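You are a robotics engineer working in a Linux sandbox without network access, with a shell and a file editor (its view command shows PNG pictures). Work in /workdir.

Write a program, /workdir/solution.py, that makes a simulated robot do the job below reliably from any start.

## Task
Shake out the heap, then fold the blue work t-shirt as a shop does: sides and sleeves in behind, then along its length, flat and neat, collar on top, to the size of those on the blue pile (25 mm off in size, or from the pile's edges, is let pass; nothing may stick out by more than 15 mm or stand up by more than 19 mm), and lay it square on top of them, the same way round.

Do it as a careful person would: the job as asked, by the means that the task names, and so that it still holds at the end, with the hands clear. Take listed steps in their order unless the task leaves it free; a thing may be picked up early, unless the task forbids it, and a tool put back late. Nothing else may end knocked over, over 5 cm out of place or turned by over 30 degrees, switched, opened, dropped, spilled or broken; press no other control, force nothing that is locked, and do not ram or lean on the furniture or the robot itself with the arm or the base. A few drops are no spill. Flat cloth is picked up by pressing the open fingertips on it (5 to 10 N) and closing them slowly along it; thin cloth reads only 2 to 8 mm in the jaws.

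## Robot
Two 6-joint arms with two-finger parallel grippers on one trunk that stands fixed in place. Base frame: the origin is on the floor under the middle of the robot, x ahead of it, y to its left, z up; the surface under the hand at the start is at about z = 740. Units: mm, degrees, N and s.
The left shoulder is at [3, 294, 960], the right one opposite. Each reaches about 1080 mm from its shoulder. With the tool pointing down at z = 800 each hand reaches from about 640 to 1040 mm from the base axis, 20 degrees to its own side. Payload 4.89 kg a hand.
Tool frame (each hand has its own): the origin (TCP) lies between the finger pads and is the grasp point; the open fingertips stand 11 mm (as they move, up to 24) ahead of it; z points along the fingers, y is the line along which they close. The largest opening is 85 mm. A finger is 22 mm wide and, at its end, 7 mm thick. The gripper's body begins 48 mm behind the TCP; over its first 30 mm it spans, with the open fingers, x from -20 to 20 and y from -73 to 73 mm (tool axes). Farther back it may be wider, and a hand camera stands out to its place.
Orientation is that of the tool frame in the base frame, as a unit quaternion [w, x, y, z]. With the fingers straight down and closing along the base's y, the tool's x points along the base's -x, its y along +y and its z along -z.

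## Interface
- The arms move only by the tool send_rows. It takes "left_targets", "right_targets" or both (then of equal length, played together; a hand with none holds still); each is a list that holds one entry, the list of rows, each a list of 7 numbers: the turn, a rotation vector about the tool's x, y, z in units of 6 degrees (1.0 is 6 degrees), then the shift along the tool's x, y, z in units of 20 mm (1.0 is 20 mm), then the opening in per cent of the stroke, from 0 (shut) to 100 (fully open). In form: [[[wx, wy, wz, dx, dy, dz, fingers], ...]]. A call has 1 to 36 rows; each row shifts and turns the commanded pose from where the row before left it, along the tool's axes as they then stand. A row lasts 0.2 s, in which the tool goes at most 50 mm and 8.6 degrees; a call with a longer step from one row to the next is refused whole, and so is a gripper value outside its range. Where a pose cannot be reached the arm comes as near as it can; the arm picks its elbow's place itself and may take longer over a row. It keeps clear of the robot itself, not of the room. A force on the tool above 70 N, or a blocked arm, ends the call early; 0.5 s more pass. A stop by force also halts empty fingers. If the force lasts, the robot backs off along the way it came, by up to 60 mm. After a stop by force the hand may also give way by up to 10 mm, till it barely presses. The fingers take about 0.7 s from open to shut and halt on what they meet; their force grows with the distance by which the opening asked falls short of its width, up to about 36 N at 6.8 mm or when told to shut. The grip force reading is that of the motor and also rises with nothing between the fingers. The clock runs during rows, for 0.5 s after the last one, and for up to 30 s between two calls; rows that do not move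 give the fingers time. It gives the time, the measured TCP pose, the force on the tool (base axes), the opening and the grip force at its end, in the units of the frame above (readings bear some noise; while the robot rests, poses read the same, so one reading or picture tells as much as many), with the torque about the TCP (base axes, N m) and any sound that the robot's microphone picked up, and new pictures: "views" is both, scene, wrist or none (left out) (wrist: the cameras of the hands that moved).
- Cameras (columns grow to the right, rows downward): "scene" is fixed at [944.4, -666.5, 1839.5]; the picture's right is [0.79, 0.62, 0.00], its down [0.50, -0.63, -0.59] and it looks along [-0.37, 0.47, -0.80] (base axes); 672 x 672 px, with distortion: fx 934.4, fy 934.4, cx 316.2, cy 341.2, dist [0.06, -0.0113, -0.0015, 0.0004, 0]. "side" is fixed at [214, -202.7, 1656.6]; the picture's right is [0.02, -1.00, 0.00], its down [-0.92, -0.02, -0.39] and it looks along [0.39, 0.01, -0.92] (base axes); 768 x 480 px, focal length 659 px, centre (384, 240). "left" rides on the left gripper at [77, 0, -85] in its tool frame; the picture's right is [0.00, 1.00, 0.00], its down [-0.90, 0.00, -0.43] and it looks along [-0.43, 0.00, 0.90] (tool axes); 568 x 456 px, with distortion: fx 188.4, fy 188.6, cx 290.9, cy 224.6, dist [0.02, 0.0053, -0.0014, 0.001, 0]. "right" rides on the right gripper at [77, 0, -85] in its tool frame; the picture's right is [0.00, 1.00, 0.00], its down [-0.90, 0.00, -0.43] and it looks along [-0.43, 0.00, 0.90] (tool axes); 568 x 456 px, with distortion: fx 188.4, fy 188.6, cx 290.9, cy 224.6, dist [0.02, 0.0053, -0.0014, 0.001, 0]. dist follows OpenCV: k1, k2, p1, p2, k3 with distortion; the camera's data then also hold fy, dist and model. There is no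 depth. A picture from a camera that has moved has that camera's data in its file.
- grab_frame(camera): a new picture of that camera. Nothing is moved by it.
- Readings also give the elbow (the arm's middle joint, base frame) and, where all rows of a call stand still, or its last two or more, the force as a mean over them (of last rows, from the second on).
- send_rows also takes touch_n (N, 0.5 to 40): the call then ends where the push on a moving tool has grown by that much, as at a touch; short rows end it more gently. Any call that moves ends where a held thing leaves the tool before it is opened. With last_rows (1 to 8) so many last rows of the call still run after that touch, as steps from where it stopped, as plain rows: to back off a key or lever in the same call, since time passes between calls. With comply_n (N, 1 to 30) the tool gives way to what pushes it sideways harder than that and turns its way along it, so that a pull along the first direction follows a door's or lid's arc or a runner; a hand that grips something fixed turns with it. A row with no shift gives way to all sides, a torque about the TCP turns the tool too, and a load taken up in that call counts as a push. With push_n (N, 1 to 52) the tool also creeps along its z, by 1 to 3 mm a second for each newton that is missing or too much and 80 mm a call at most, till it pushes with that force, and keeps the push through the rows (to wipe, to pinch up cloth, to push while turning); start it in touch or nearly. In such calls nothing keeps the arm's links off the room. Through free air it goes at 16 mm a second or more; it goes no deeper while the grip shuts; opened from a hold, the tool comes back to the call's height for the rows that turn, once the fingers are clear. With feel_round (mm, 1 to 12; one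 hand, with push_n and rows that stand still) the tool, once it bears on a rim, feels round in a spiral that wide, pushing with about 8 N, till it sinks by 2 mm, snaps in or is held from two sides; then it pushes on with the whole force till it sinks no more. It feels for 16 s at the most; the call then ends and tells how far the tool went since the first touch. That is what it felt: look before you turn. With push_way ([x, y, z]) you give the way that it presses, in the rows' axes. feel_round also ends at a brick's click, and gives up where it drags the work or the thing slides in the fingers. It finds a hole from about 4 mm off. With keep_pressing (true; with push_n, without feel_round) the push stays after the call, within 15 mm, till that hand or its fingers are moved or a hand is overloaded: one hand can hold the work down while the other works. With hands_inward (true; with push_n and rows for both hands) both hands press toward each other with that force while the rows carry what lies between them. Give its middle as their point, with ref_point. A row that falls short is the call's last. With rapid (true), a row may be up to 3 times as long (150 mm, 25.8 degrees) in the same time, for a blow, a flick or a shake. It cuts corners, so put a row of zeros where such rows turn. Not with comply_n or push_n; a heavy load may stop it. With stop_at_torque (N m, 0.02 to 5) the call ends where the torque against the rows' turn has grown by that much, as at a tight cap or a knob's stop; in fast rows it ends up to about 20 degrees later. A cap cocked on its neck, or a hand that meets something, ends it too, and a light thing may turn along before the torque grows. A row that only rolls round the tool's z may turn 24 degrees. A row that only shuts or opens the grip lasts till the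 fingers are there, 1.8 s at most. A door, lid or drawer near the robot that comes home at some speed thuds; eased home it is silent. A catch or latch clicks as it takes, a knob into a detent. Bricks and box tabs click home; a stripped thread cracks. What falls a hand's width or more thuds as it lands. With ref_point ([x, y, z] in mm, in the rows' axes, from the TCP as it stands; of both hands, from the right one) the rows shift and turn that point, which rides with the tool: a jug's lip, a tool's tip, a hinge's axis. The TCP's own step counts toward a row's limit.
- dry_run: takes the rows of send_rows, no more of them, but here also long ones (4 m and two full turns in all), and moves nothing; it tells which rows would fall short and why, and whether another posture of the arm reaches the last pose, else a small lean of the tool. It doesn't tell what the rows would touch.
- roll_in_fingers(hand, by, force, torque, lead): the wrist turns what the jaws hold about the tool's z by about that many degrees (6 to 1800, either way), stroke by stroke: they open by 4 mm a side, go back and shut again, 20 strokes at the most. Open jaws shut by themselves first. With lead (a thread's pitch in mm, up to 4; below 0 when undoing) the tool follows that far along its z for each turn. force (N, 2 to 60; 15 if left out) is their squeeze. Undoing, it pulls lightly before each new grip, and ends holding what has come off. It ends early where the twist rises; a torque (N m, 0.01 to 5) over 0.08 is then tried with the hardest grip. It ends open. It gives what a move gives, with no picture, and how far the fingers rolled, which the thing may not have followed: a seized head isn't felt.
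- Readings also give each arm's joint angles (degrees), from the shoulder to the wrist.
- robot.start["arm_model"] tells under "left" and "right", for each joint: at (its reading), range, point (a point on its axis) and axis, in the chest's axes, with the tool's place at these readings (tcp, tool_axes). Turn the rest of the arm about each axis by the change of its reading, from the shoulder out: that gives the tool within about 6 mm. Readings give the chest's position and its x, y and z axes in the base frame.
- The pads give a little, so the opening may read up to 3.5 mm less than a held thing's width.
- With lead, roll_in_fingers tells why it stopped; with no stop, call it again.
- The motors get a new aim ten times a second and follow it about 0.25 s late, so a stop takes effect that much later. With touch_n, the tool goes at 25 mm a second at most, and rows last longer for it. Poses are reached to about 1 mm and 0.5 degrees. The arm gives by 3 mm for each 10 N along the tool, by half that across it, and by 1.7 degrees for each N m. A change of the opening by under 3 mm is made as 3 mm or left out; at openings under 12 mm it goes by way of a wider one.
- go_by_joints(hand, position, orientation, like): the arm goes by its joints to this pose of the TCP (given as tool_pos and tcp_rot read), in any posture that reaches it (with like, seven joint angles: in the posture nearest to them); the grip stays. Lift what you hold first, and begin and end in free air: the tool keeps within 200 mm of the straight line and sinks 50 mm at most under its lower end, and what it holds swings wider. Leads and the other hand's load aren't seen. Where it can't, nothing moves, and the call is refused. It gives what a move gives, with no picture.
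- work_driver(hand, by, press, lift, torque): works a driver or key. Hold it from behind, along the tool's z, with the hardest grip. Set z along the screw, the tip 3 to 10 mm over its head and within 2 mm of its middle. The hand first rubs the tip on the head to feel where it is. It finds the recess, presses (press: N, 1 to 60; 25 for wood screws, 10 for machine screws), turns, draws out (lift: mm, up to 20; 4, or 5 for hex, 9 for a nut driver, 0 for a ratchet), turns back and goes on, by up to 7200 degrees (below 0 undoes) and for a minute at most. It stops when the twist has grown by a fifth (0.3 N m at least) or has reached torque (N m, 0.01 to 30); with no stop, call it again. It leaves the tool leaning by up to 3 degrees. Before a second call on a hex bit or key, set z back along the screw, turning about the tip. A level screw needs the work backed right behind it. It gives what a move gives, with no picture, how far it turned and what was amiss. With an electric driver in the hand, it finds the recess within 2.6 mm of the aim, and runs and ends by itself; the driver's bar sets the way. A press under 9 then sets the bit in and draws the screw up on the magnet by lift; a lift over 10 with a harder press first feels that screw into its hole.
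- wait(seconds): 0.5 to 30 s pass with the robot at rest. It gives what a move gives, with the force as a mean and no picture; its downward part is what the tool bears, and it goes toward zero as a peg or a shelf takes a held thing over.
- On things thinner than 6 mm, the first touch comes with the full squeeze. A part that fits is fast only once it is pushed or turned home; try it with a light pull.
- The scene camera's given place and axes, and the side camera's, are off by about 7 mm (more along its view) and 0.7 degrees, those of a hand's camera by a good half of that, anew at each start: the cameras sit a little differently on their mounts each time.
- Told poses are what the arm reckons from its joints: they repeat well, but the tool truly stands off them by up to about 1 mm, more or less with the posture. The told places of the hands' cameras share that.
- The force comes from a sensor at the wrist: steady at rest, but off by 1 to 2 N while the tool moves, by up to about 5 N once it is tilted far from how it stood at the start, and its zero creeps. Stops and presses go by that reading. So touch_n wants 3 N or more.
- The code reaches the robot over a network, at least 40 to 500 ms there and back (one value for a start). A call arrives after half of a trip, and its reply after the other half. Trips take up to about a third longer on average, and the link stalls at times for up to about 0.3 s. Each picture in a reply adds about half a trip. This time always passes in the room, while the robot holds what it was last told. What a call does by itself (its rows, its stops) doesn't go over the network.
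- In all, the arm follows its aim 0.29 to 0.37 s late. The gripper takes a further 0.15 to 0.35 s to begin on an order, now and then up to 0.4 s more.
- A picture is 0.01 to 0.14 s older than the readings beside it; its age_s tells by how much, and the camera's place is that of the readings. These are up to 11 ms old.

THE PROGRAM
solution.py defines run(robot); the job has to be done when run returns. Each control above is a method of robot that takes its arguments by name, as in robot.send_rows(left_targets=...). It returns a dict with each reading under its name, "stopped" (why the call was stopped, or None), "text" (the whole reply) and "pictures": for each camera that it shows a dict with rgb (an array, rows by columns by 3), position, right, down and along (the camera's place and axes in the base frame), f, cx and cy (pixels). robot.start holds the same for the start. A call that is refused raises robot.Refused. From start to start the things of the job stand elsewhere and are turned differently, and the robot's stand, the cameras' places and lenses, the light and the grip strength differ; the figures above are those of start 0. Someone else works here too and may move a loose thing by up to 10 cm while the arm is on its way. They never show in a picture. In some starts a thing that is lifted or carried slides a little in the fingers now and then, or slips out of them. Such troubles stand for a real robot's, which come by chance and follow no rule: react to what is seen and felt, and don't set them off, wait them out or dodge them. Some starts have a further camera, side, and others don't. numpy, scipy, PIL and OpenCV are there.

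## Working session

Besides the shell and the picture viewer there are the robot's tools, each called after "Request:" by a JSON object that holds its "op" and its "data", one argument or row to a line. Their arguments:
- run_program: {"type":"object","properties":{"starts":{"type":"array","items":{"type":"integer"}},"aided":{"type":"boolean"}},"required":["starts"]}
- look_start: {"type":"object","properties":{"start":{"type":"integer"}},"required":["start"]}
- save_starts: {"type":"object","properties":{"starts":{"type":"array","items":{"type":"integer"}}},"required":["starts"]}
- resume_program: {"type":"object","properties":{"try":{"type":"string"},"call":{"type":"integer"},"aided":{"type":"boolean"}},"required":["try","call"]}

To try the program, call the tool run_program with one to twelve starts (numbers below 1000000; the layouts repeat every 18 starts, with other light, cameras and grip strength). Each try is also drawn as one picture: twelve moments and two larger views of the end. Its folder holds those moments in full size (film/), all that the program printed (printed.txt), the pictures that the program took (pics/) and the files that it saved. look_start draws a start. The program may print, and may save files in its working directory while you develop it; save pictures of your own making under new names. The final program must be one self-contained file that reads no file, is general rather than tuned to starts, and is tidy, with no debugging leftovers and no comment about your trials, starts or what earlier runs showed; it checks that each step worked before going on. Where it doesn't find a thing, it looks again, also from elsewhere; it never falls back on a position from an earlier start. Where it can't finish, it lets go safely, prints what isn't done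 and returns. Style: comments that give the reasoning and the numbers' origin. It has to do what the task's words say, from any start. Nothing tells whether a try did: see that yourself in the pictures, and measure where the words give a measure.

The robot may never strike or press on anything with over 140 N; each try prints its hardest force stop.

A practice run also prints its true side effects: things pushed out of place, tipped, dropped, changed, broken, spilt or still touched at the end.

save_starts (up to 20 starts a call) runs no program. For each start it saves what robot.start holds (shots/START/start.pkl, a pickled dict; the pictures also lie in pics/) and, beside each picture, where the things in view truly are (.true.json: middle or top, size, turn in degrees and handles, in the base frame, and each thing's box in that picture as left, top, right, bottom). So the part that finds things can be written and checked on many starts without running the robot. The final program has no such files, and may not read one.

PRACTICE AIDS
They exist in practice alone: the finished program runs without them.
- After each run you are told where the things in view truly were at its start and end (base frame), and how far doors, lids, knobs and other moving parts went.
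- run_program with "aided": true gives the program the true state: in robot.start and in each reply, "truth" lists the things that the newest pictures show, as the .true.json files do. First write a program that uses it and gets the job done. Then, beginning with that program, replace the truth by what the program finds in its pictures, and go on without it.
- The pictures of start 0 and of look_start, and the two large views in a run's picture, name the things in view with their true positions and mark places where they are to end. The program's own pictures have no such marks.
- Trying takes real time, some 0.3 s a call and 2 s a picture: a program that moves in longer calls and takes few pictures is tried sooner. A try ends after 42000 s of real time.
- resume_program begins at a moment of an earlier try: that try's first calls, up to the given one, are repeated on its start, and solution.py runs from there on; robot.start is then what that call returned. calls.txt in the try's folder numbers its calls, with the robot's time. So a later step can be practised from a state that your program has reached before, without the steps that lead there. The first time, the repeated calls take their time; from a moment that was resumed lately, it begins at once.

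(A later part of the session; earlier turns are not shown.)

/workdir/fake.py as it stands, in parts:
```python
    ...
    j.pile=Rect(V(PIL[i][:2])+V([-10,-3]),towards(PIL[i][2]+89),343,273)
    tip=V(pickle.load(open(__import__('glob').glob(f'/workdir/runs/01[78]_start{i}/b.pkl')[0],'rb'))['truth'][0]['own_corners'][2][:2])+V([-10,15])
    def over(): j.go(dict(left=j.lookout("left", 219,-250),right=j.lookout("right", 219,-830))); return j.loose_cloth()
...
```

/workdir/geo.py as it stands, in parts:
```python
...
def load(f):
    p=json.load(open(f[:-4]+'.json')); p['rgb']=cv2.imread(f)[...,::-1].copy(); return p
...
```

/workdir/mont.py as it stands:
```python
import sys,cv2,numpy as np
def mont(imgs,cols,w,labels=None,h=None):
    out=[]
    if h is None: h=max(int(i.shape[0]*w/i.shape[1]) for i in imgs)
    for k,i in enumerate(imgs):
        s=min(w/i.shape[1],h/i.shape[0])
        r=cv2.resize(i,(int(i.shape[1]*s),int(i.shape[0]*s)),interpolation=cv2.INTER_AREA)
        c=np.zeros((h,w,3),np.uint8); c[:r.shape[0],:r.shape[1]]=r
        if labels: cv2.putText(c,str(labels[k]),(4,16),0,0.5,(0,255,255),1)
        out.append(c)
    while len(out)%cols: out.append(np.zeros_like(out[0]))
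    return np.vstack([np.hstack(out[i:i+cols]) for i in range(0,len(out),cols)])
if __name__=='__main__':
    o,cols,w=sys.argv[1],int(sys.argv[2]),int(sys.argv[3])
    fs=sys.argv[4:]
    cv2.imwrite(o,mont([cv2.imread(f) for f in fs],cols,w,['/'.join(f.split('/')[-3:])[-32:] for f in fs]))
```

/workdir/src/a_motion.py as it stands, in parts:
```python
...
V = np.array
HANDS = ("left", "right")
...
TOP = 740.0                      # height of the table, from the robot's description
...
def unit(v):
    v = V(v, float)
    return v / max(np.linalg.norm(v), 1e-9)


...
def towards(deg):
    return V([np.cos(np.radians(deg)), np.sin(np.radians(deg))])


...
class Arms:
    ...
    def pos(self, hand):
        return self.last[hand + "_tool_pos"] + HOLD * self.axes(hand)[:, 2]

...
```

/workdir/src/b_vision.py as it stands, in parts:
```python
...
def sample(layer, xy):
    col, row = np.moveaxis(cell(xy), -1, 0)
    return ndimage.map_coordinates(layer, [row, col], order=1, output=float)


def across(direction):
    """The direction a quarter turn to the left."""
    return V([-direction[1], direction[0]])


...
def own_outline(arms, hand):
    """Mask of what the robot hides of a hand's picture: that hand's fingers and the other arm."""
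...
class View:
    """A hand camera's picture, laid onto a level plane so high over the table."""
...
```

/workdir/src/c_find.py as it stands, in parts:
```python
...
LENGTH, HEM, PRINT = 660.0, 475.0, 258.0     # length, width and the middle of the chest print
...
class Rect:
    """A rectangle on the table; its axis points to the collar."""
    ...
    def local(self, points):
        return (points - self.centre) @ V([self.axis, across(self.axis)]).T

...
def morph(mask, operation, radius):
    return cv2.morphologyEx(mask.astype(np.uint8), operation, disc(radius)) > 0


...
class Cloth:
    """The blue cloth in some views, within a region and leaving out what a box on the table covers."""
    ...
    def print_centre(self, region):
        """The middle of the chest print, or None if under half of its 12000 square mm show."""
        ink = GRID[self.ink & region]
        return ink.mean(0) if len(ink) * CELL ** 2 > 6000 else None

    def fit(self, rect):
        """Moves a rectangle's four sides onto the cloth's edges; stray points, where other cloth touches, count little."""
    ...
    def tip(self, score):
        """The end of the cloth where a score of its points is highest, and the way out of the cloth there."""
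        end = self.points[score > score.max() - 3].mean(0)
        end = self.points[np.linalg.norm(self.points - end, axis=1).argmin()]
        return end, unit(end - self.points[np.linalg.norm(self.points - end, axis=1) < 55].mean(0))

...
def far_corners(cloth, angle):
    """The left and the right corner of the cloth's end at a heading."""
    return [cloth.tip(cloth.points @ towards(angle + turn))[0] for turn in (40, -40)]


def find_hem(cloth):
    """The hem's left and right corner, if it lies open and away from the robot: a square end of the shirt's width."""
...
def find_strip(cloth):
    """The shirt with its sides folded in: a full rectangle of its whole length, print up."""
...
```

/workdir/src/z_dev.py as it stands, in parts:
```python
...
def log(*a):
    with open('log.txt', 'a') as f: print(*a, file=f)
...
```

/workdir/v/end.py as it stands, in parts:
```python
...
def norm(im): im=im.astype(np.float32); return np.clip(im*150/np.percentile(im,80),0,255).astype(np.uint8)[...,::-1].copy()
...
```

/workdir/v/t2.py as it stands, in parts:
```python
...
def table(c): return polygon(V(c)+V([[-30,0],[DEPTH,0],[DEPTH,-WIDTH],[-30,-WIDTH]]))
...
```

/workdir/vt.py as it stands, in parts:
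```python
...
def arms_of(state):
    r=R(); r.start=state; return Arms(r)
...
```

Request:
{"op": "run_program", "data": {
  "starts": [61,72,73,74,75,77,83,84,85,86,87,88],
  "aided": true
}}

```text
start 61: the program ran to its end; ended at 242 s after 64 calls; force stops 0; side effects: none; picture: runs/038_start61/film.png
truly, at the start (base frame, mm): blue work t-shirt middle [612.0, -193.0, 780.0], its own corners (two of the hem, then the upper outer ends) [[494.0, -180.0, 742.0], [624.0, -175.0, 742.0], [506.0, -295.0, 741.0], [541.0, -121.0, 741.0]], the middle of its top edge [745.0, -223.0, 745.0], 13% lying open; folded blue work t-shirt middle [541.0, -549.0, 769.0], turned -102.0 degrees; folded blue work t-shirt middle [543.0, -555.0, 749.0], turned -105.0 degrees
truly, at the end (base frame, mm): blue work t-shirt middle [493.0, -562.0, 793.0], its own corners (two of the hem, then the upper outer ends) [[586.0, -492.0, 789.0], [600.0, -634.0, 786.0], [599.0, -580.0, 780.0], [595.0, -542.0, 793.0]], the middle of its top edge [691.0, -546.0, 768.0], 32% lying open
np np s sa sa lf fs fl peak 40 []

start 72: the program ran to its end; ended at 229 s after 57 calls; force stops 0; side effects: none; picture: runs/038_start72/film.png
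truly, at the start (base frame, mm): blue work t-shirt middle [522.0, -169.0, 780.0], its own corners (two of the hem, then the upper outer ends) [[414.0, -121.0, 742.0], [540.0, -155.0, 741.0], [390.0, -234.0, 741.0], [477.0, -79.0, 741.0]], the middle of its top edge [639.0, -238.0, 745.0], 13% lying open; folded blue work t-shirt middle [537.0, -450.0, 769.0], turned -95.0 degrees; folded blue work t-shirt middle [541.0, -464.0, 749.0], turned -98.0 degrees
truly, at the end (base frame, mm): blue work t-shirt middle [526.0, -458.0, 790.0], its own corners (two of the hem, then the upper outer ends) [[641.0, -400.0, 786.0], [625.0, -541.0, 785.0], [627.0, -506.0, 784.0], [630.0, -478.0, 789.0]], the middle of its top edge [727.0, -468.0, 772.0], 33% lying open
s sa sa lf fs fl peak 35 []

start 73: the program ran to its end; ended at 643 s after 160 calls; force stops 0; side effects: work tee is still touched; picture: runs/038_start73/film.png
truly, at the start (base frame, mm): blue work t-shirt middle [704.0, 53.0, 780.0], its own corners (two of the hem, then the upper outer ends) [[587.0, 36.0, 742.0], [711.0, 74.0, 742.0], [628.0, -72.0, 741.0], [617.0, 105.0, 741.0]], the middle of its top edge [840.0, 58.0, 745.0], 13% lying open; folded blue work t-shirt middle [619.0, -309.0, 769.0], turned -92.0 degrees; folded blue work t-shirt middle [625.0, -320.0, 749.0], turned -94.0 degrees
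truly, at the end (base frame, mm): blue work t-shirt middle [649.0, 196.0, 786.0], its own corners (two of the hem, then the upper outer ends) [[520.0, 480.0, 1035.0], [598.0, 182.0, 768.0], [656.0, -14.0, 741.0], [753.0, 170.0, 748.0]], the middle of its top edge [770.0, -7.0, 766.0], 28% lying open; folded blue work t-shirt middle [619.0, -309.0, 769.0], turned -92.0 degrees; folded blue work t-shirt middle [625.0, -320.0, 749.0], turned -94.0 degrees
Trying again: the right hand caught no cloth.
s sa sa lf fs s sa s sa sa s sa sa lf s sa sa s

start 74: the program ran to its end; ended at 194 s after 48 calls; force stops 0; side effects: none; picture: runs/038_start74/film.png
truly, at the start (base frame, mm): blue work t-shirt middle [492.0, 78.0, 780.0], its own corners (two of the hem, then the upper outer ends) [[373.0, 85.0, 742.0], [503.0, 97.0, 742.0], [391.0, -29.0, 741.0], [418.0, 146.0, 741.0]], the middle of its top edge [625.0, 54.0, 745.0], 13% lying open; folded blue work t-shirt middle [409.0, -303.0, 769.0], turned -94.0 degrees; folded blue work t-shirt middle [414.0, -316.0, 749.0], turned -96.0 degrees
truly, at the end (base frame, mm): blue work t-shirt middle [392.0, -308.0, 792.0], its own corners (two of the hem, then the upper outer ends) [[505.0, -244.0, 792.0], [496.0, -407.0, 786.0], [506.0, -373.0, 788.0], [497.0, -286.0, 802.0]], the middle of its top edge [589.0, -296.0, 781.0], 32% lying open
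s sa lf fs fl peak 39 []

start 75: the program ran to its end; ended at 226 s after 57 calls; force stops 0; side effects: none; picture: runs/038_start75/film.png
truly, at the start (base frame, mm): blue work t-shirt middle [557.0, 41.0, 780.0], its own corners (two of the hem, then the upper outer ends) [[440.0, 61.0, 742.0], [570.0, 59.0, 742.0], [445.0, -54.0, 741.0], [490.0, 117.0, 741.0]], the middle of its top edge [687.0, 3.0, 745.0], 13% lying open; folded blue work t-shirt middle [555.0, -354.0, 769.0], turned -89.0 degrees; folded blue work t-shirt middle [561.0, -361.0, 749.0], turned -92.0 degrees
truly, at the end (base frame, mm): blue work t-shirt middle [541.0, -349.0, 792.0], its own corners (two of the hem, then the upper outer ends) [[645.0, -281.0, 788.0], [647.0, -431.0, 786.0], [635.0, -361.0, 782.0], [648.0, -367.0, 801.0]], the middle of its top edge [746.0, -342.0, 777.0], 32% lying open
s sa sa lf fs fl peak 44 ['it does not lie flat on the pile']

start 77: the program ran to its end; ended at 221 s after 57 calls; force stops 0; side effects: none; picture: runs/038_start77/film.png
truly, at the start (base frame, mm): blue work t-shirt middle [532.0, -194.0, 780.0], its own corners (two of the hem, then the upper outer ends) [[413.0, -200.0, 742.0], [541.0, -174.0, 741.0], [444.0, -312.0, 741.0], [450.0, -134.0, 741.0]], the middle of its top edge [667.0, -202.0, 745.0], 13% lying open; folded blue work t-shirt middle [530.0, -496.0, 769.0], turned -88.0 degrees; folded blue work t-shirt middle [536.0, -502.0, 749.0], turned -91.0 degrees
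truly, at the end (base frame, mm): blue work t-shirt middle [521.0, -499.0, 793.0], its own corners (two of the hem, then the upper outer ends) [[627.0, -443.0, 794.0], [632.0, -574.0, 786.0], [648.0, -518.0, 785.0], [614.0, -487.0, 797.0]], the middle of its top edge [706.0, -460.0, 787.0], 31% lying open
s sa sa lf fs fl peak 45 ['it does not lie flat on the pile']

start 83: the program ran to its end; ended at 510 s after 140 calls; force stops 0; side effects: none; picture: runs/038_start83/film.png
truly, at the start (base frame, mm): blue work t-shirt middle [454.0, -151.0, 780.0], its own corners (two of the hem, then the upper outer ends) [[335.0, -158.0, 742.0], [463.0, -131.0, 742.0], [366.0, -269.0, 741.0], [372.0, -92.0, 741.0]], the middle of its top edge [589.0, -159.0, 745.0], 13% lying open; folded blue work t-shirt middle [439.0, -493.0, 769.0], turned -89.0 degrees; folded blue work t-shirt middle [445.0, -500.0, 749.0], turned -92.0 degrees
truly, at the end (base frame, mm): blue work t-shirt middle [577.0, -18.0, 745.0], its own corners (two of the hem, then the upper outer ends) [[948.0, 171.0, 742.0], [892.0, -296.0, 744.0], [401.0, -289.0, 746.0], [466.0, 266.0, 741.0]], the middle of its top edge [273.0, 19.0, 748.0], 94% lying open
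s sa sa lf fs s sa lf s sa sa s sa s sa lf

start 84: the program ran to its end; ended at 179 s after 48 calls; force stops 0; side effects: none; picture: runs/038_start84/film.png
truly, at the start (base frame, mm): blue work t-shirt middle [471.0, -233.0, 780.0], its own corners (two of the hem, then the upper outer ends) [[359.0, -273.0, 742.0], [474.0, -211.0, 742.0], [420.0, -371.0, 741.0], [376.0, -199.0, 741.0]], the middle of its top edge [603.0, -203.0, 745.0], 13% lying open; folded blue work t-shirt middle [446.0, -572.0, 769.0], turned -87.0 degrees; folded blue work t-shirt middle [451.0, -578.0, 749.0], turned -90.0 degrees
truly, at the end (base frame, mm): blue work t-shirt middle [532.0, -561.0, 806.0], its own corners (two of the hem, then the upper outer ends) [[564.0, -511.0, 781.0], [584.0, -635.0, 781.0], [557.0, -554.0, 785.0], [588.0, -576.0, 792.0]], the middle of its top edge [640.0, -553.0, 746.0], 18% lying open
s sa lf fs fl peak 123 ['it sticks out beyond the pile', 'it does not lie flat on the pile']

start 85: the program ran to its end; ended at 226 s after 57 calls; force stops 0; side effects: none; picture: runs/038_start85/film.png
truly, at the start (base frame, mm): blue work t-shirt middle [669.0, 26.0, 780.0], its own corners (two of the hem, then the upper outer ends) [[552.0, 49.0, 742.0], [683.0, 44.0, 742.0], [555.0, -67.0, 741.0], [604.0, 104.0, 741.0]], the middle of its top edge [798.0, -15.0, 745.0], 13% lying open; folded blue work t-shirt middle [577.0, -324.0, 769.0], turned -83.0 degrees; folded blue work t-shirt middle [581.0, -325.0, 749.0], turned -86.0 degrees
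truly, at the end (base frame, mm): blue work t-shirt middle [567.0, -323.0, 791.0], its own corners (two of the hem, then the upper outer ends) [[670.0, -243.0, 786.0], [684.0, -378.0, 786.0], [682.0, -324.0, 783.0], [674.0, -325.0, 800.0]], the middle of its top edge [763.0, -280.0, 777.0], 32% lying open
s sa sa lf fs fl peak 42 []

start 86: the program ran to its end; ended at 197 s after 48 calls; force stops 0; side effects: none; picture: runs/038_start86/film.png
truly, at the start (base frame, mm): blue work t-shirt middle [515.0, 39.0, 780.0], its own corners (two of the hem, then the upper outer ends) [[396.0, 34.0, 742.0], [524.0, 59.0, 742.0], [426.0, -78.0, 741.0], [434.0, 99.0, 741.0]], the middle of its top edge [650.0, 29.0, 745.0], 13% lying open; folded blue work t-shirt middle [468.0, -309.0, 769.0], turned -96.0 degrees; folded blue work t-shirt middle [472.0, -323.0, 749.0], turned -99.0 degrees
truly, at the end (base frame, mm): blue work t-shirt middle [453.0, -310.0, 792.0], its own corners (two of the hem, then the upper outer ends) [[569.0, -242.0, 791.0], [556.0, -391.0, 792.0], [527.0, -317.0, 785.0], [564.0, -331.0, 795.0]], the middle of its top edge [655.0, -335.0, 781.0], 31% lying open
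s sa lf fs fl peak 45 ['it does not lie flat on the pile']

start 87: the program ran to its end; ended at 221 s after 57 calls; force stops 0; side effects: none; picture: runs/038_start87/film.png
truly, at the start (base frame, mm): blue work t-shirt middle [564.0, -80.0, 780.0], its own corners (two of the hem, then the upper outer ends) [[453.0, -38.0, 742.0], [580.0, -65.0, 742.0], [435.0, -152.0, 741.0], [513.0, 7.0, 741.0]], the middle of its top edge [684.0, -143.0, 745.0], 13% lying open; folded blue work t-shirt middle [516.0, -371.0, 769.0], turned -98.0 degrees; folded blue work t-shirt middle [519.0, -383.0, 749.0], turned -100.0 degrees
truly, at the end (base frame, mm): blue work t-shirt middle [507.0, -372.0, 792.0], its own corners (two of the hem, then the upper outer ends) [[638.0, -326.0, 786.0], [598.0, -466.0, 789.0], [605.0, -431.0, 786.0], [617.0, -400.0, 793.0]], the middle of its top edge [702.0, -386.0, 780.0], 31% lying open
s sa sa lf fs fl peak 38 []

start 88: the program ran to its end; ended at 235 s after 57 calls; force stops 0; side effects: none; picture: runs/038_start88/film.png
truly, at the start (base frame, mm): blue work t-shirt middle [489.0, -77.0, 780.0], its own corners (two of the hem, then the upper outer ends) [[373.0, -47.0, 742.0], [503.0, -60.0, 742.0], [369.0, -163.0, 741.0], [428.0, 4.0, 741.0]], the middle of its top edge [615.0, -125.0, 745.0], 13% lying open; folded blue work t-shirt middle [465.0, -510.0, 769.0], turned -86.0 degrees; folded blue work t-shirt middle [470.0, -514.0, 749.0], turned -89.0 degrees
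truly, at the end (base frame, mm): blue work t-shirt middle [455.0, -515.0, 792.0], its own corners (two of the hem, then the upper outer ends) [[568.0, -429.0, 783.0], [558.0, -586.0, 797.0], [555.0, -532.0, 801.0], [563.0, -499.0, 796.0]], the middle of its top edge [644.0, -488.0, 781.0], 31% lying open
s sa sa lf fs fl peak 36 []
```

```bash
cd /workdir; python v/end.py 038 >/dev/null; python v/len.py 038
```

```text
61 pile est [-47. -24.] 17.4 fold -203.0 -66.0 sh 129.0 15.0 W 265.0 294.0 neck [146.  34.] top 37.0 | strip ('90.9', '267') top 29.0 neck from pinch 376 8 w ['6.8', '6.5'] 1
72 pile est [-15.  -9.] -0.6 fold -177.0 -2.0 sh 154.0 -11.0 W 272.0 319.0 neck [191.  -1.] top 38.0 | strip ('89.0', '271') top 46.0 neck from pinch 373 20 w ['6.8', '7.3'] 1
74 pile est [-11. -10.] 0.4 fold -179.0 -9.0 sh 155.0 5.0 W 286.0 288.0 neck [179.  20.] top 40.0 | strip ('89.1', '279') top 29.0 neck from pinch 363 22 w ['7.1', '7.1'] 1
75 pile est [-13.  -4.] 0.1 fold -178.0 4.0 sh 163.0 11.0 W 277.0 297.0 neck [191.   9.] top 40.0 | strip ('89.7', '273') top 23.0 neck from pinch 370 11 w ['7.2', '7.5'] 1Traceback (most recent call last):
  File "/workdir/v/len.py", line 17, in <module>
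    ax=across(unit(pin[0]-pin[1])); ax=ax*np.sign(ax[1]); nk=V(o0['neck'][:2])-pin.mean(0)
                          ~~~^^^
IndexError: index 1 is out of bounds for axis 0 with size 1
```

View /workdir/v/e.png

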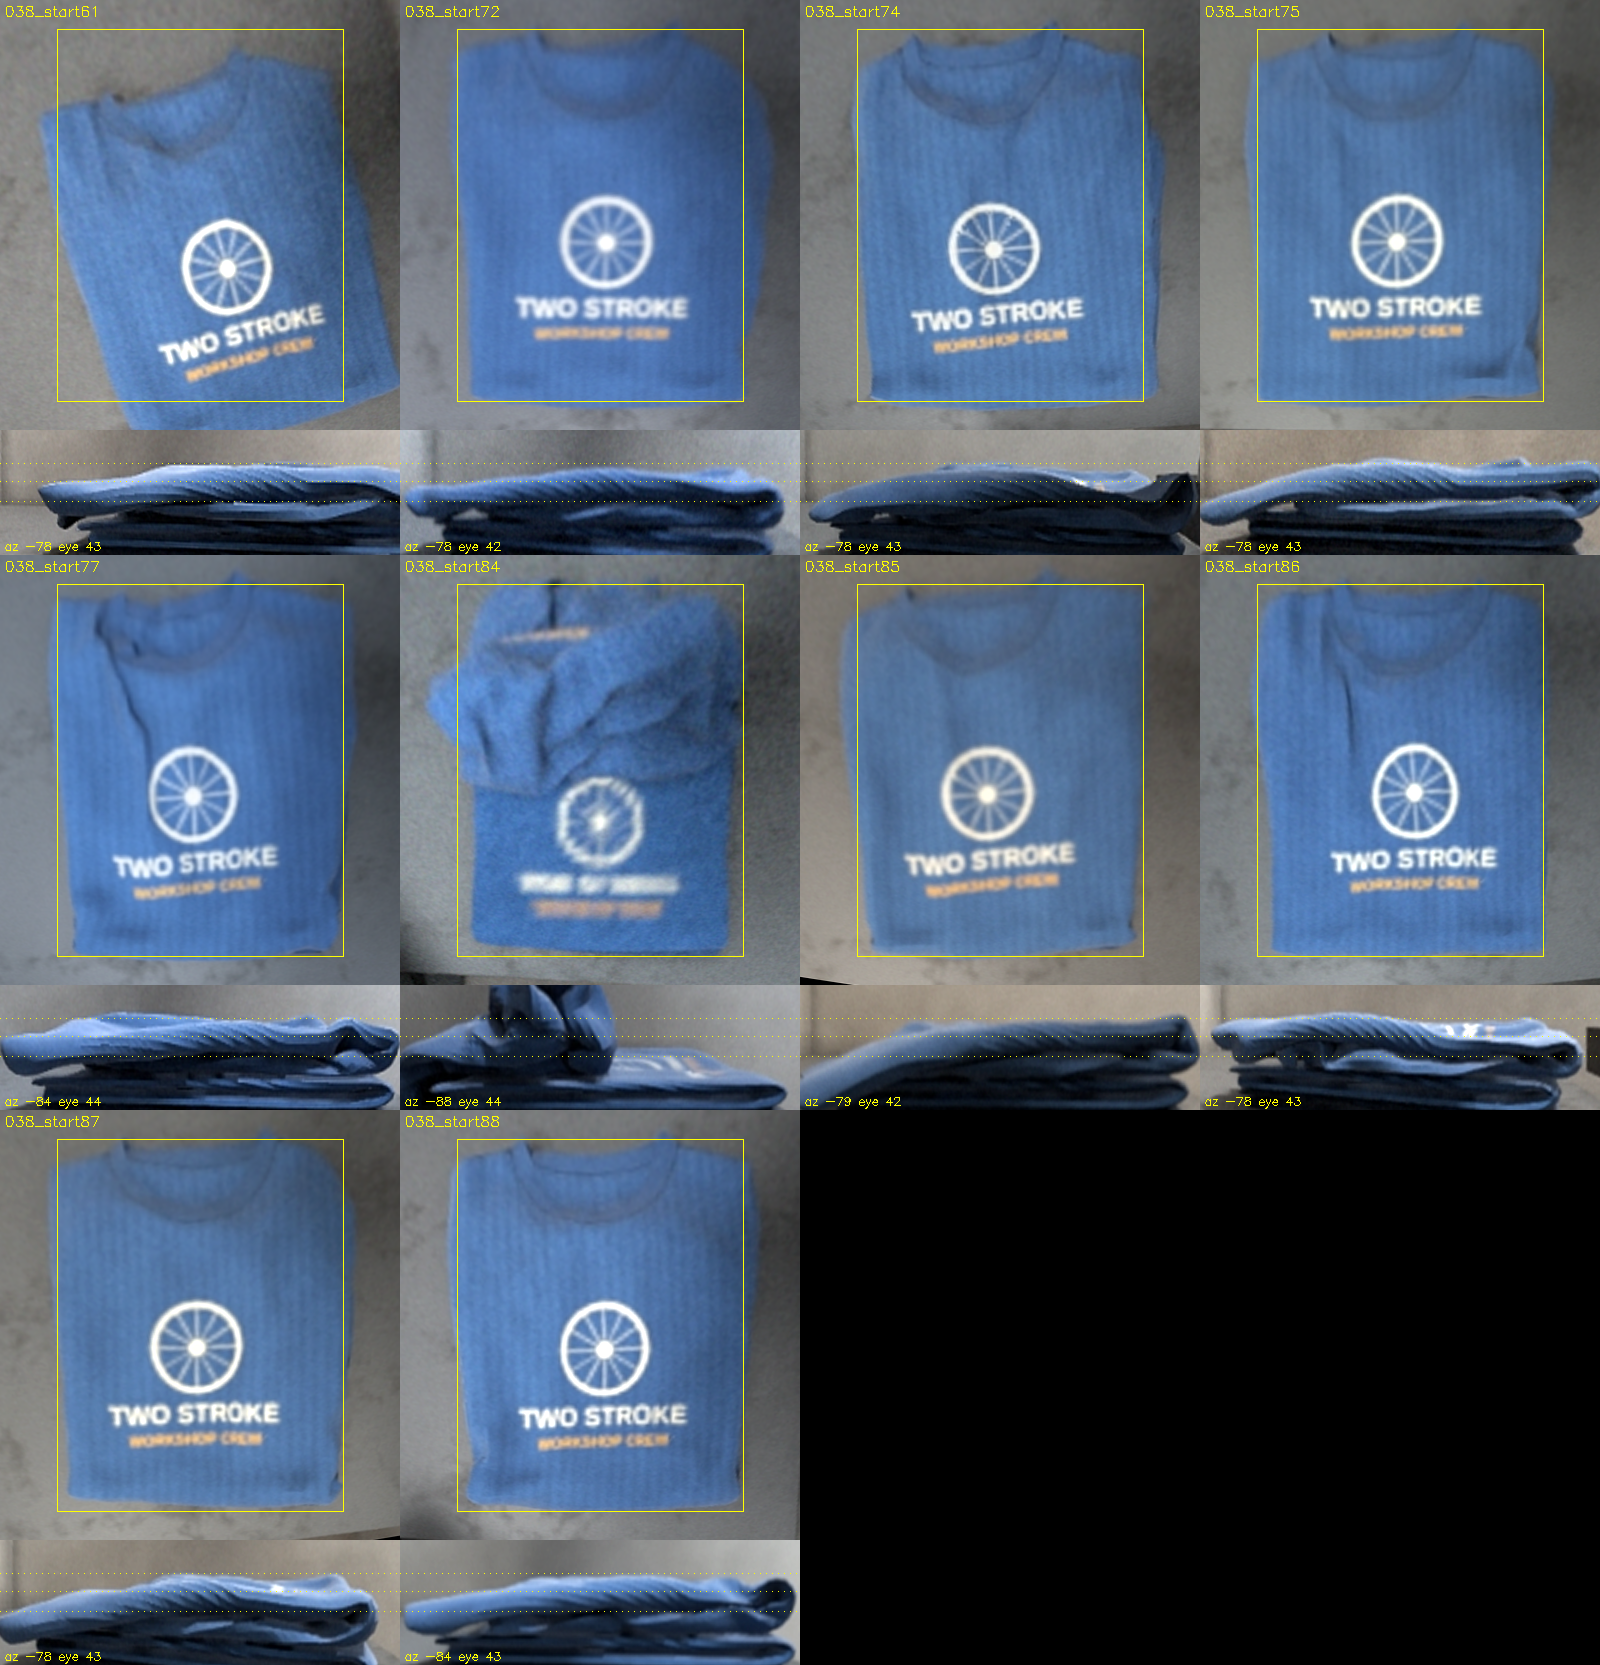

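```bash
cd /workdir; awk '/===== fold_length/{f=1} f' runs/038_start84/log.txt | grep -v truth | cut -c1-170 | sed -n 14,40p; for s in 73 83; do grep -E "OVERVIEW|=====" runs/038_start$s/log.txt | sed 's/corner.*area/area/' | cut -c1-130 | grep -v shake | paste - - | cut -c1-190; done; python mont.py v/m.png 6 300 runs/038_start73/look*_over.png runs/038_start83/look*_over.png
```

```text
      left [ 103.7 -402.4    5.8] err [ 0.5 -1.1  5.1] F [-0.9, 1.0, 14.3] w 8.0 26.5
      right [ 255.9 -400.5    5.1] err [1.1 0.5 4.4] F [1.2, -2.1, 13.2] w 7.5 30.3
  -- send {}
     real 62 clock 148.7  
      left [ 103.2 -402.4    6.1] err [-0.  -1.1  5.4] F [0.8, 0.9, 8.7] w 7.5 25.5
      right [ 255.8 -400.3    5.4] err [1.  0.7 4.7] F [0.0, -0.8, 8.5] w 8.0 24.0
  -- rows 38 {'room': 91, 'limits': 38, 'arms': 35} lean {'left': 72, 'right': 12} cpu 0.7
     real 386 clock 158.4  
      left [ 409.8 -777.3  405.9] err [-0.3 -0.8 -5.1] F [-2.6, 1.5, 1.0] w 6.5 20.7
      right [ 427.3 -930.8  407.7] err [ 2.3  0.7 -3.3] F [-0.1, 2.2, 0.2] w 7.2 21.9
  -- rows 34 {'room': 93, 'limits': 25, 'arms': 12} lean {'left': 72, 'right': 24} cpu 0.9
     real 140 clock 162.2  ['right hand out of reach, approached as far as the arm can: row 11 (row 11: the arm would meet the other arm; short by 16.0 mm and 0.0 degrees
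      left [ 272.2 -782.6  263. ] err [232.7  12.8  87. ] F [1.3, 2.7, 0.7] w 6.5 20.3
      right [ 303.2 -938.2  271.9] err [255.7  12.5  95.9] F [0.6, 1.3, 0.3] w 7.2 22.3
  -- rows 17 {'room': 106, 'limits': 52, 'arms': 27} lean {'left': 48, 'right': 10} cpu 0.3
     real 92 clock 166.7  
      left [ 220.2 -250.6  528.6] err [ 1.2 -0.6  2.6] F [-0.5, 0.6, 0.4] w 49.5 0.0
      right [ 219.8 -829.7  525.8] err [ 0.8  0.3 -0.2] F [-0.1, -0.3, -0.2] w 50.5 0.0
OVERVIEW nothing loose 204.0
===== flaws
  -- rows 3 {'room': 112, 'limits': 160, 'arms': 331} lean {'left': 10, 'right': 9} cpu 0.0
     real 3 clock 168.2  
      left [ 219.3 -200.1  525.5] err [ 0.3 -0.1 -0.5] F [0.2, 1.0, -0.2] w 49.5 0.0
      right [ 197.6 -868.9  420.3] err [0.1 0.3 0.3] F [0.4, -0.3, 0.1] w 85.2 0.0
  -- rows 22 {'room': 54, 'limits': 56, 'arms': 159} lean {'left': 78, 'right': 10} cpu 0.0
     real 5 clock 173.4  
      left [ 208.8 -580.   135.6] err [ 1.3 -1.1  0.6] F [-5.5, 3.0, 3.8] w 85.2 0.0
OVERVIEW 1 area 39176.0 hem None	===== spread 02:07:03
OVERVIEW 5 area 221228.0 hem [array([890., 280.]), array([ 856., -160.])]	===== lay_flat 02:51:57
OVERVIEW 6 area 319484.0 hem [array([1036.,  308.]), array([ 962., -138.])] ('body', array([ 323.9, -403.5]), 169.7, 477)	===== fold_sides 03:02:39
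OVERVIEW 7 area 178912.0 hem None	===== spread 03:14:25
OVERVIEW 10 area 119080.0 hem None	===== spread 03:31:37
OVERVIEW 14 area 236960.0 hem None	===== spread 03:46:02
OVERVIEW 18 area 238796.0 hem [array([890., 328.]), array([ 862., -120.])]	===== lay_flat 04:05:37
OVERVIEW 19 area 319480.0 hem [array([1046.,  288.]), array([ 958., -154.])]	===== spread 04:10:25
OVERVIEW 23 area 244136.0 hem None	===== spread 04:31:26
OVERVIEW 1 area 38284.0 hem None	===== spread 02:06:47
OVERVIEW 5 area 228576.0 hem [array([752., 156.]), array([ 742., -278.])]	===== lay_flat 02:49:05
OVERVIEW 6 area 320028.0 hem [array([954., 162.]), array([ 878., -276.])] ('body', array([ 376.6, -395.9]), 170.4, 477)	===== fold_sides 02:58:37
OVERVIEW 7 area 180612.0 hem None	===== spread 03:18:42
OVERVIEW 10 area 188644.0 hem [array([720.,  46.]), array([ 502., -304.])]	===== lay_flat 03:32:18
OVERVIEW 11 area 274868.0 hem None	===== spread 03:36:31
OVERVIEW 15 area 226448.0 hem None	===== spread 03:52:49
OVERVIEW 18 area 170048.0 hem None	===== spread 04:04:53
OVERVIEW 21 area 249468.0 hem [array([762., 198.]), array([ 744., -270.])]	===== lay_flat 04:16:23
```

View /workdir/v/m.png

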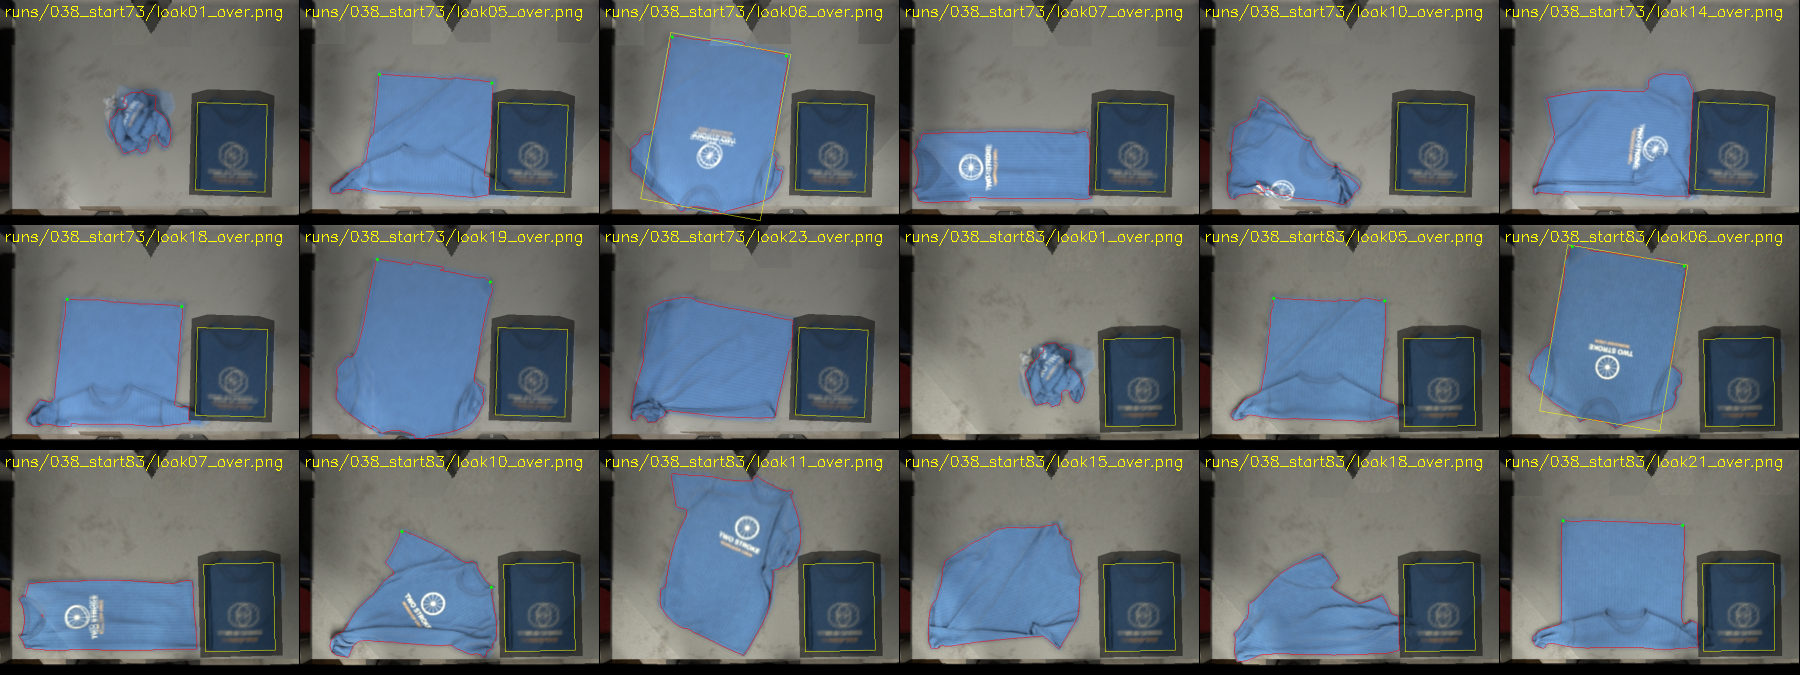

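```bash
cd /workdir && cat > /tmp/t.py <<'EOF'
import sys; sys.path.insert(0,'/workdir')
from vt import *
from v.t2 import table
for s in (73,83):
    last,corner,pile=pickle.load(open(f'runs/038_start{s}/state07_over.pkl','rb')); A=arms_of(last); p=Rect(**pile)
    vs=[View(last['pictures'][h],own_outline(A,h),3) for h in HANDS]; c=Cloth(vs,table(corner),p)
    centre, size, angle = cv2.minAreaRect(c.points.astype(np.float32))
    rect = Rect(centre, towards(angle + 90 * (size[1] > size[0])), max(size), min(size))
    print(size,c.area/size[0]/size[1],c.fit(rect) and vars(c.fit(rect)),'ink',(c.ink&c.mask).sum()*4,[(Cloth([v],table(corner),p).ink&c.mask).sum()*4 for v in vs])
out=[]
for d in sorted(glob.glob('runs/03[058]_start*')):
    import re
    t=open(d+'/log.txt').read(); r=[]
    for n in re.findall(r"OVERVIEW (\d+) .*\('(?:strip|body)'",t)[:2]:
        last,corner,pile=pickle.load(open(f'{d}/state{int(n):02d}_over.pkl','rb')); A=arms_of(last); p=Rect(**pile)
        vs=[View(last['pictures'][h],own_outline(A,h),3) for h in HANDS]; c=Cloth(vs,table(corner),p)
        inner=morph(c.mask,cv2.MORPH_ERODE,12)
        r.append([int((c.ink&c.mask).sum()*.04)]+[int((inner&v.seen&(v.blue<.5)).sum()*.04) for v in vs])
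    out.append(r)
print(out)
EOF
python /tmp/t.py; grep -o "right hand out of reach.*" runs/038_start84/log.txt | cut -c1-600; cat runs/0{27,30,35,38}_start*/log.txt | grep -c "out of reach"
```

```text
(273.26959228515625, 697.2938842773438) 0.9389280326799245 {'centre': array([533.2, 186.3]), 'axis': array([-0.,  1.]), 'length': np.float64(676.8130636628025), 'width': np.float64(271.24242617219744)} ink 11640 [np.int64(11256), np.int64(12440)]
(696.0, 274.0) 0.9470802919708029 {'centre': array([392.7,  18.8]), 'axis': array([-0.,  1.]), 'length': np.float64(671.1423276460166), 'width': np.float64(273.47032534146)} ink 11744 [np.int64(11036), np.int64(12228)]
[[[134, 135, 122], [131, 128, 126]], [[123, 119, 117], [132, 123, 131]], [[118, 120, 117], [111, 120, 126]], [[115, 104, 123], [126, 112, 140]], [[130, 122, 126], [122, 119, 133]], [[118, 105, 126], [118, 105, 135]], [[110, 115, 106], [124, 118, 122]], [[127, 136, 111], [134, 131, 125]], [[123, 120, 125], [121, 116, 131]], [[132, 128, 128], [131, 121, 142]], [[118, 120, 110], [104, 119, 117]], [[121, 126, 119], [110, 126, 135]], [[112, 120, 111], [102, 121, 133]], [[124, 126, 115], [129, 125, 130]], [[119, 114, 114], [135, 117, 135]], [[120, 108, 126], [112, 107, 133]], [[121, 110, 124], [138, 123, 141]], [[103, 93, 115], [98, 88, 123]], [[118, 108, 117], [110, 105, 122]], [[132, 128, 135], [145, 128, 148]], [[111, 112, 113]], [[123, 119, 118], [123, 115, 128]], [[120, 111, 115], [126, 115, 131]], [[136, 122, 132], [137, 118, 144]], [[115, 114, 114]], [[128, 126, 129], [125, 115, 131]], [[118, 108, 130], [125, 108, 133]], [[122, 116, 117], [124, 115, 128]], [[116, 110, 113], [140, 125, 137]], [[121, 127, 114], [122, 123, 124]]]
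right hand out of reach, approached as far as the arm can: row 11 (row 11: the arm would meet the other arm; short by 16.0 mm and 0.0 degrees)']
6
```

```bash
cd /workdir && grep -B1 "out of reach" runs/0{27,30,35,38}_start*/log.txt | grep -v '^--' | sed 's/approached as far as the arm can//; s/runs.//; s/.log.txt//; s/lean.*//; s/real.*clock//' | cut -c1-190; cat > v/marg.py <<'EOF'
import sys,re; sys.path.insert(0,'/workdir')
from vt import *
from v.t2 import table
S=[];F=[];H=[]
for d in sorted(sum([glob.glob(f'/workdir/runs/{r}_start*') for r in sys.argv[1].split(',')],[])):
    t=open(d+'/log.txt').read(); steps=re.findall(r"===== (spread|lay_flat|fold_sides|fold_length)|OVERVIEW (\d+)",t)
    for (a,_),(_,n) in zip(steps,steps[1:]):
        if not n or a not in('lay_flat','fold_sides','spread'): continue
        last,corner,pile=pickle.load(open(f'{d}/state{int(n):02d}_over.pkl','rb')); A=arms_of(last); p=Rect(**pile)
        c=Cloth([View(last['pictures'][h],own_outline(A,h),3) for h in HANDS],table(corner),p)
        if a=='fold_sides':
            centre, size, angle = cv2.minAreaRect(c.points.astype(np.float32)); s=find_strip(c)
            S.append((max(size),min(size),100*c.area/size[0]/size[1],s.width if s else np.nan))
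        elif a=='lay_flat' and int(n)<8:
            hem, centre = far_corners(c, -10), c.print_centre(c.mask); axis = across(unit(hem[0] - hem[1]))
            lower = c.fit(Rect(np.mean(hem, 0) + 160 * axis, axis, 320, HEM)); al,asd=lower.local(centre)
            F.append((100*c.area/LENGTH/HEM,lower.width-HEM,al+lower.length/2+PRINT-LENGTH,asd))
        elif int(n)<7:
            e=find_hem(c)
            if not e: print(d,n,'no hem'); continue
            best=(0,0)
            pts=c.points[::3]
            for angle in range(-40,41,2):
                ahead, left = towards(angle), across(towards(angle)); along = pts @ ahead; aside = pts[along > along.max() - 130] @ left
                if HEM - 55 < np.ptp(aside) < HEM + 40:
                    band = np.stack(np.meshgrid(along.max() - np.arange(2, 130, 4), np.linspace(aside.min(), aside.max(), 50)), -1)
                    best=max(best,(100*np.nanmean(sample(c.cover, band @ V([ahead, left]))),np.ptp(aside),angle))
            H.append((*best,np.linalg.norm(e[0]-e[1])))
for n,x in (('strip len,w,fill,W',S),('flat area,dw,dalong,aside',F),('hem cover,ptp,angle,dist',H)): print(n,len(x),'\n',np.sort(V(x),0)[[0,1,len(x)//2,-2,-1]].T)
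EOF
python v/marg.py 027,030,035,038
```

```text
030_start32-  -- rows 11 {'room': 85, 'limits': 35, 'arms': 105} 
030_start32:      178.1  ["right hand out of reach, : row 8 (row 8: the arm would meet the robot's body; short by 5.0 mm and 1.0 degrees)"]
030_start32-  -- rows 1 {'room': 153, 'limits': 35, 'arms': 162} 
030_start32:      179.0  ["right hand out of reach, : row 1 (row 1: the arm would meet the robot's body; short by 6.0 mm and 1.0 degrees)"]
035_start60-  -- send {'push_n': 8.0}
035_start60:      106.9  ['right hand out of reach, : row 5 (row 5: joint 3 at its end (1 is at the shoulder); short by 1.0 mm and 0.0 degrees)']
035_start68-  -- rows 11 {'room': 77, 'limits': 33, 'arms': 98} 
035_start68:      188.8  ["right hand out of reach, : row 8 (row 8: the arm would meet the robot's body; short by 8.0 mm and 2.0 degrees)"]
035_start68-  -- rows 1 {'room': 153, 'limits': 33, 'arms': 160} 
035_start68:      190.1  ["right hand out of reach, : row 1 (row 1: the arm would meet the robot's body; short by 7.0 mm and 2.0 degrees)"]
038_start84-  -- rows 34 {'room': 93, 'limits': 25, 'arms': 12} 
038_start84:      162.2  ['right hand out of reach, : row 11 (row 11: the arm would meet the other arm; short by 16.0 mm and 0.0 degrees)']
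strip len,w,fill,W 36 
 [[502.9 640.1 671.9 696.  697.3]
 [255.6 260.  274.1 308.  372.4]
 [ 63.1  91.   93.9  96.2  97. ]
 [247.7 256.6 271.7   nan   nan]]
flat area,dw,dalong,aside 35 
 [[ 98.2  98.3 100.7 102.9 103.6]
 [ -4.4  -3.3   2.6   6.7   7.9]
 [ -2.1  -1.    8.3  14.9  15.6]
 [ -8.8  -7.6  -4.4   2.7   2.8]]
hem cover,ptp,angle,dist 35 
 [[ 92.6  92.8  96.1  97.4  97.7]
 [450.  451.7 462.  469.2 472. ]
 [ -4.   -4.    0.    0.    0. ]
 [428.1 432.6 444.  455.6 456. ]]
```

```bash
cd /workdir && python - <<'EOF'
import glob,cv2,sys,pickle
sys.path.insert(0,'.')
from vt import *
ims=[];lab=[]
for s in (73,83):
    for f in sorted(glob.glob(f'runs/038_start{s}/look*.png'))[7:]:
        n=f.split('look')[1][:-4]; last,corner,_=pickle.load(open(f'runs/038_start{s}/state{n}.pkl','rb')); im=cv2.imread(f)
        o=[o for o in last['truth'] if o['name']=='blue work t-shirt']
        for q,t in zip(o[0]['own_corners']+[o[0]['neck']] if o else [],['h1','h2','S1','S2','n']):
            cv2.putText(im,t,(int((corner[1]+50-q[1])/2)-12,int((corner[0]+820-q[0])/2)+8),0,.9,(0,255,255),2)
        ims.append(im[40:,:480]); lab.append(f'{s} {n}')
cv2.imwrite('v/m.png',mont(ims,8,230,lab))
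last=pickle.load(open('runs/038_start73/state05_over.pkl','rb'))[0]; print(last['truth'][0]['own_corners'])
EOF
```

```text
[[879.0, -177.0, 742.0], [904.0, 285.0, 742.0], [449.0, 426.0, 757.0], [455.0, -206.0, 780.0]]
```

View /workdir/v/m.png

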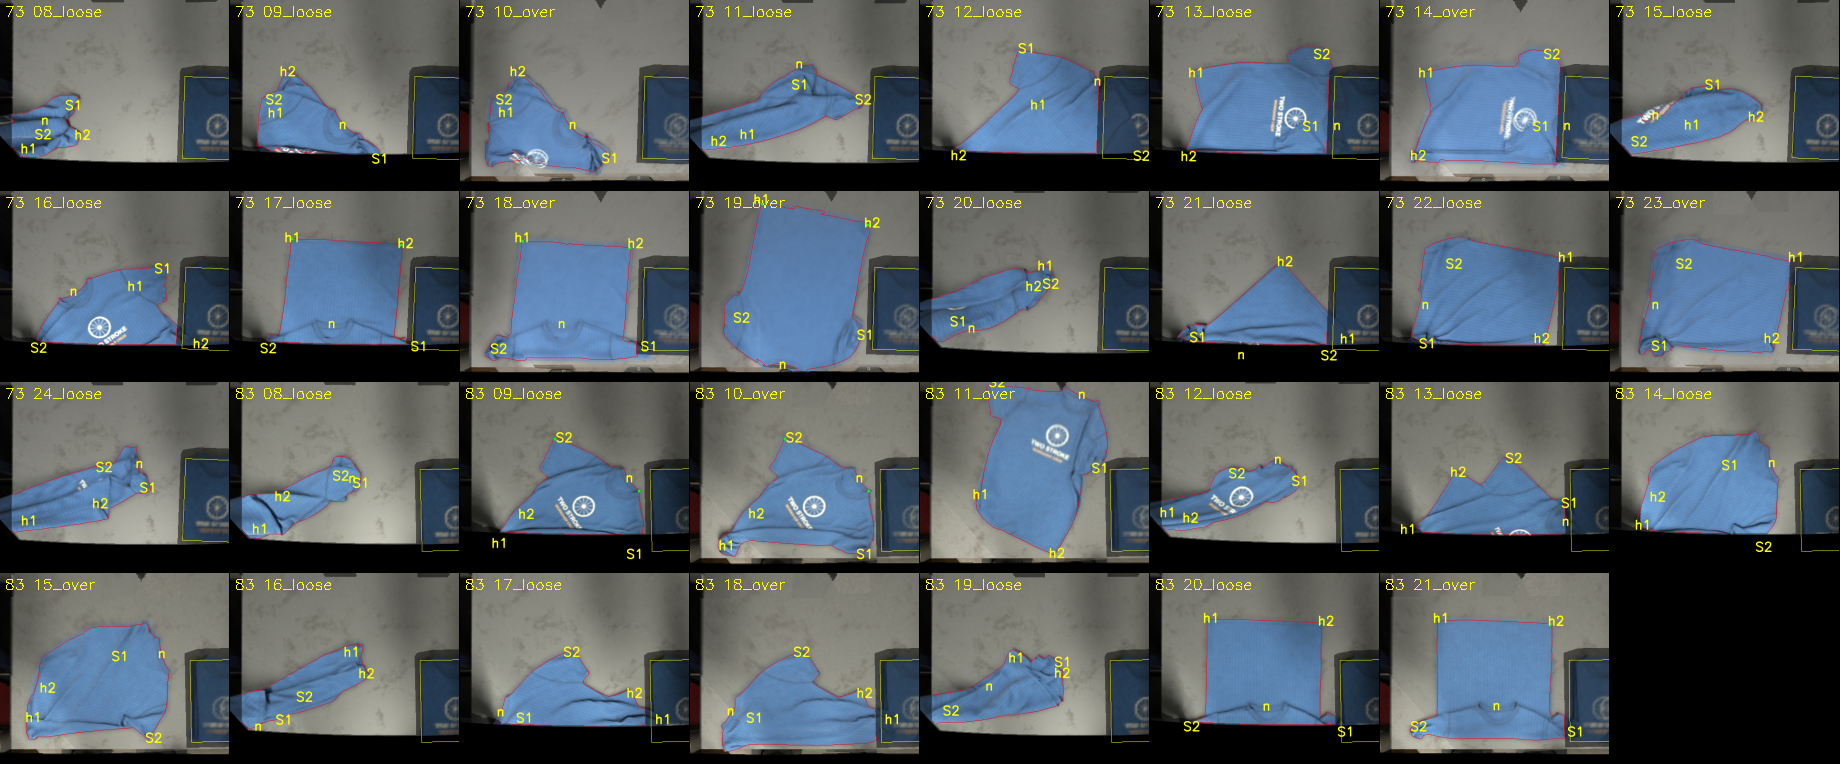

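```bash
cd /workdir && sed -i 's/array\\(\\\[\\s\*(\[-\\d.\]+),?\\s+(\[-\\d.\]+)\\s\*\\\]\\)/array\\(\\[\\s*([-\\d.]+)\\s*,\\s+([-\\d.]+)\\s*\\]\\)/' v/len.py && python v/len.py 038 | cut -c1-130 | tail -6; cat > v/diag.py <<'EOF'
import sys,re; sys.path.insert(0,'/workdir')
from vt import *
from v.t2 import table
rows={}
for d in sorted(sum([glob.glob(f'/workdir/runs/{r}_start*') for r in sys.argv[1].split(',')],[])):
    for f in sorted(glob.glob(d+'/state*_loose.pkl')):
        last,corner,pile=pickle.load(open(f,'rb')); A=arms_of(last); L=A.pos('left')
        if L[2]>TOP+100 or not last.get('truth'): continue
        o=[o for o in last['truth'] if o['name']=='blue work t-shirt'][0]; P=V(o['own_corners']); N=['h1','h2','S1','S2']
        c=Cloth([View(last['pictures']['right'],own_outline(A,'right'),3)],table(corner),Rect(**pile))
        if find_hem(c) and int(f.split('state')[1][:2])<6: continue
        dl=np.linalg.norm(P-L,axis=1); far=c.tip(c.points[:,0])[0]; e=c.tip(c.points@towards(-20))[0]
        span=-L[1]+P[:,1].min()
        key=(N[dl.argmin()] if dl.min()<70 else '?',N[P[:,1].argmin()],N[np.linalg.norm(P[:,:2]-far,axis=1).argmin()])
        rows.setdefault(key,[]).append((int((c.ink&c.mask).sum()*.04),int(L[1]-far[1]),int(far[0]-L[0]),int(L[1]-e[1]),int(-span)))
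print('left,right,far: ink/100, far aside, far ahead, tip aside, span')
for k,v in rows.items(): print(k,len(v),v if len(v)<4 else (V(v).min(0),V(v).max(0)))
EOF
python v/diag.py 027,030,035,038
```

```text
77 pile est [-13.  -5.] -0.0 fold -178.0 -1.0 sh 168.0 -5.0 W 248.0 287.0 neck [177.  30.] top 42.0 | strip ('90.0', '264') top 32
84 pile est [-15.  -4.] -0.9 fold -4.0 139.0 sh 144.0 -50.0 W 0.0 233.0 neck [195.   9.] top 107.0 | strip ('90.2', '266') top 31.
85 pile est [-8. -4.] 0.3 fold -176.0 -3.0 sh 160.0 7.0 W 265.0 310.0 neck [190.  21.] top 41.0 | strip ('90.1', '266') top 24.0 n
86 pile est [-12.  -9.] -0.4 fold -181.0 -2.0 sh 169.0 2.0 W 273.0 274.0 neck [189.  -6.] top 40.0 | strip ('89.5', '269') top 34.
87 pile est [ -9. -10.] -0.7 fold -169.0 -4.0 sh 168.0 19.0 W 271.0 277.0 neck [186.  11.] top 38.0 | strip ('89.6', '272') top 36
88 pile est [-10.  -3.] 0.4 fold -172.0 -4.0 sh 161.0 1.0 W 269.0 302.0 neck [180.   9.] top 40.0 | strip ('89.2', '264') top 29.0
left,right,far: ink/100, far aside, far ahead, tip aside, span
('S1', 'h1', 'S2') 18 (array([  0, 187, 348, 532, 617]), array([  0, 556, 456, 601, 754]))
('S1', 'h1', 'h2') 7 (array([  0, 264, 346, 405, 669]), array([  0, 404, 366, 586, 716]))
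('h1', 'S1', 'S2') 4 (array([  7, 211, 334, 279, 569]), array([ 98, 369, 426, 398, 633]))
('h1', 'S2', 'S1') 2 [(0, 377, 469, 421, 491), (0, 460, 447, 464, 482)]
('S1', 'S2', 'h1') 1 [(0, 568, 440, 592, 674)]
('?', 'S1', 'h2') 1 [(4, 86, 355, 98, 465)]
('h2', 'S2', 'S1') 1 [(0, 278, 440, 452, 765)]
('h2', 'S2', 'S2') 1 [(99, 521, 456, 571, 557)]
('S2', 'h2', 'S1') 1 [(77, 494, 330, 534, 679)]
('S2', 'S1', 'h1') 2 [(0, 123, 452, 567, 631), (0, 173, 459, 555, 654)]
('?', 'h1', 'S2') 1 [(0, 316, 326, 322, 691)]
```

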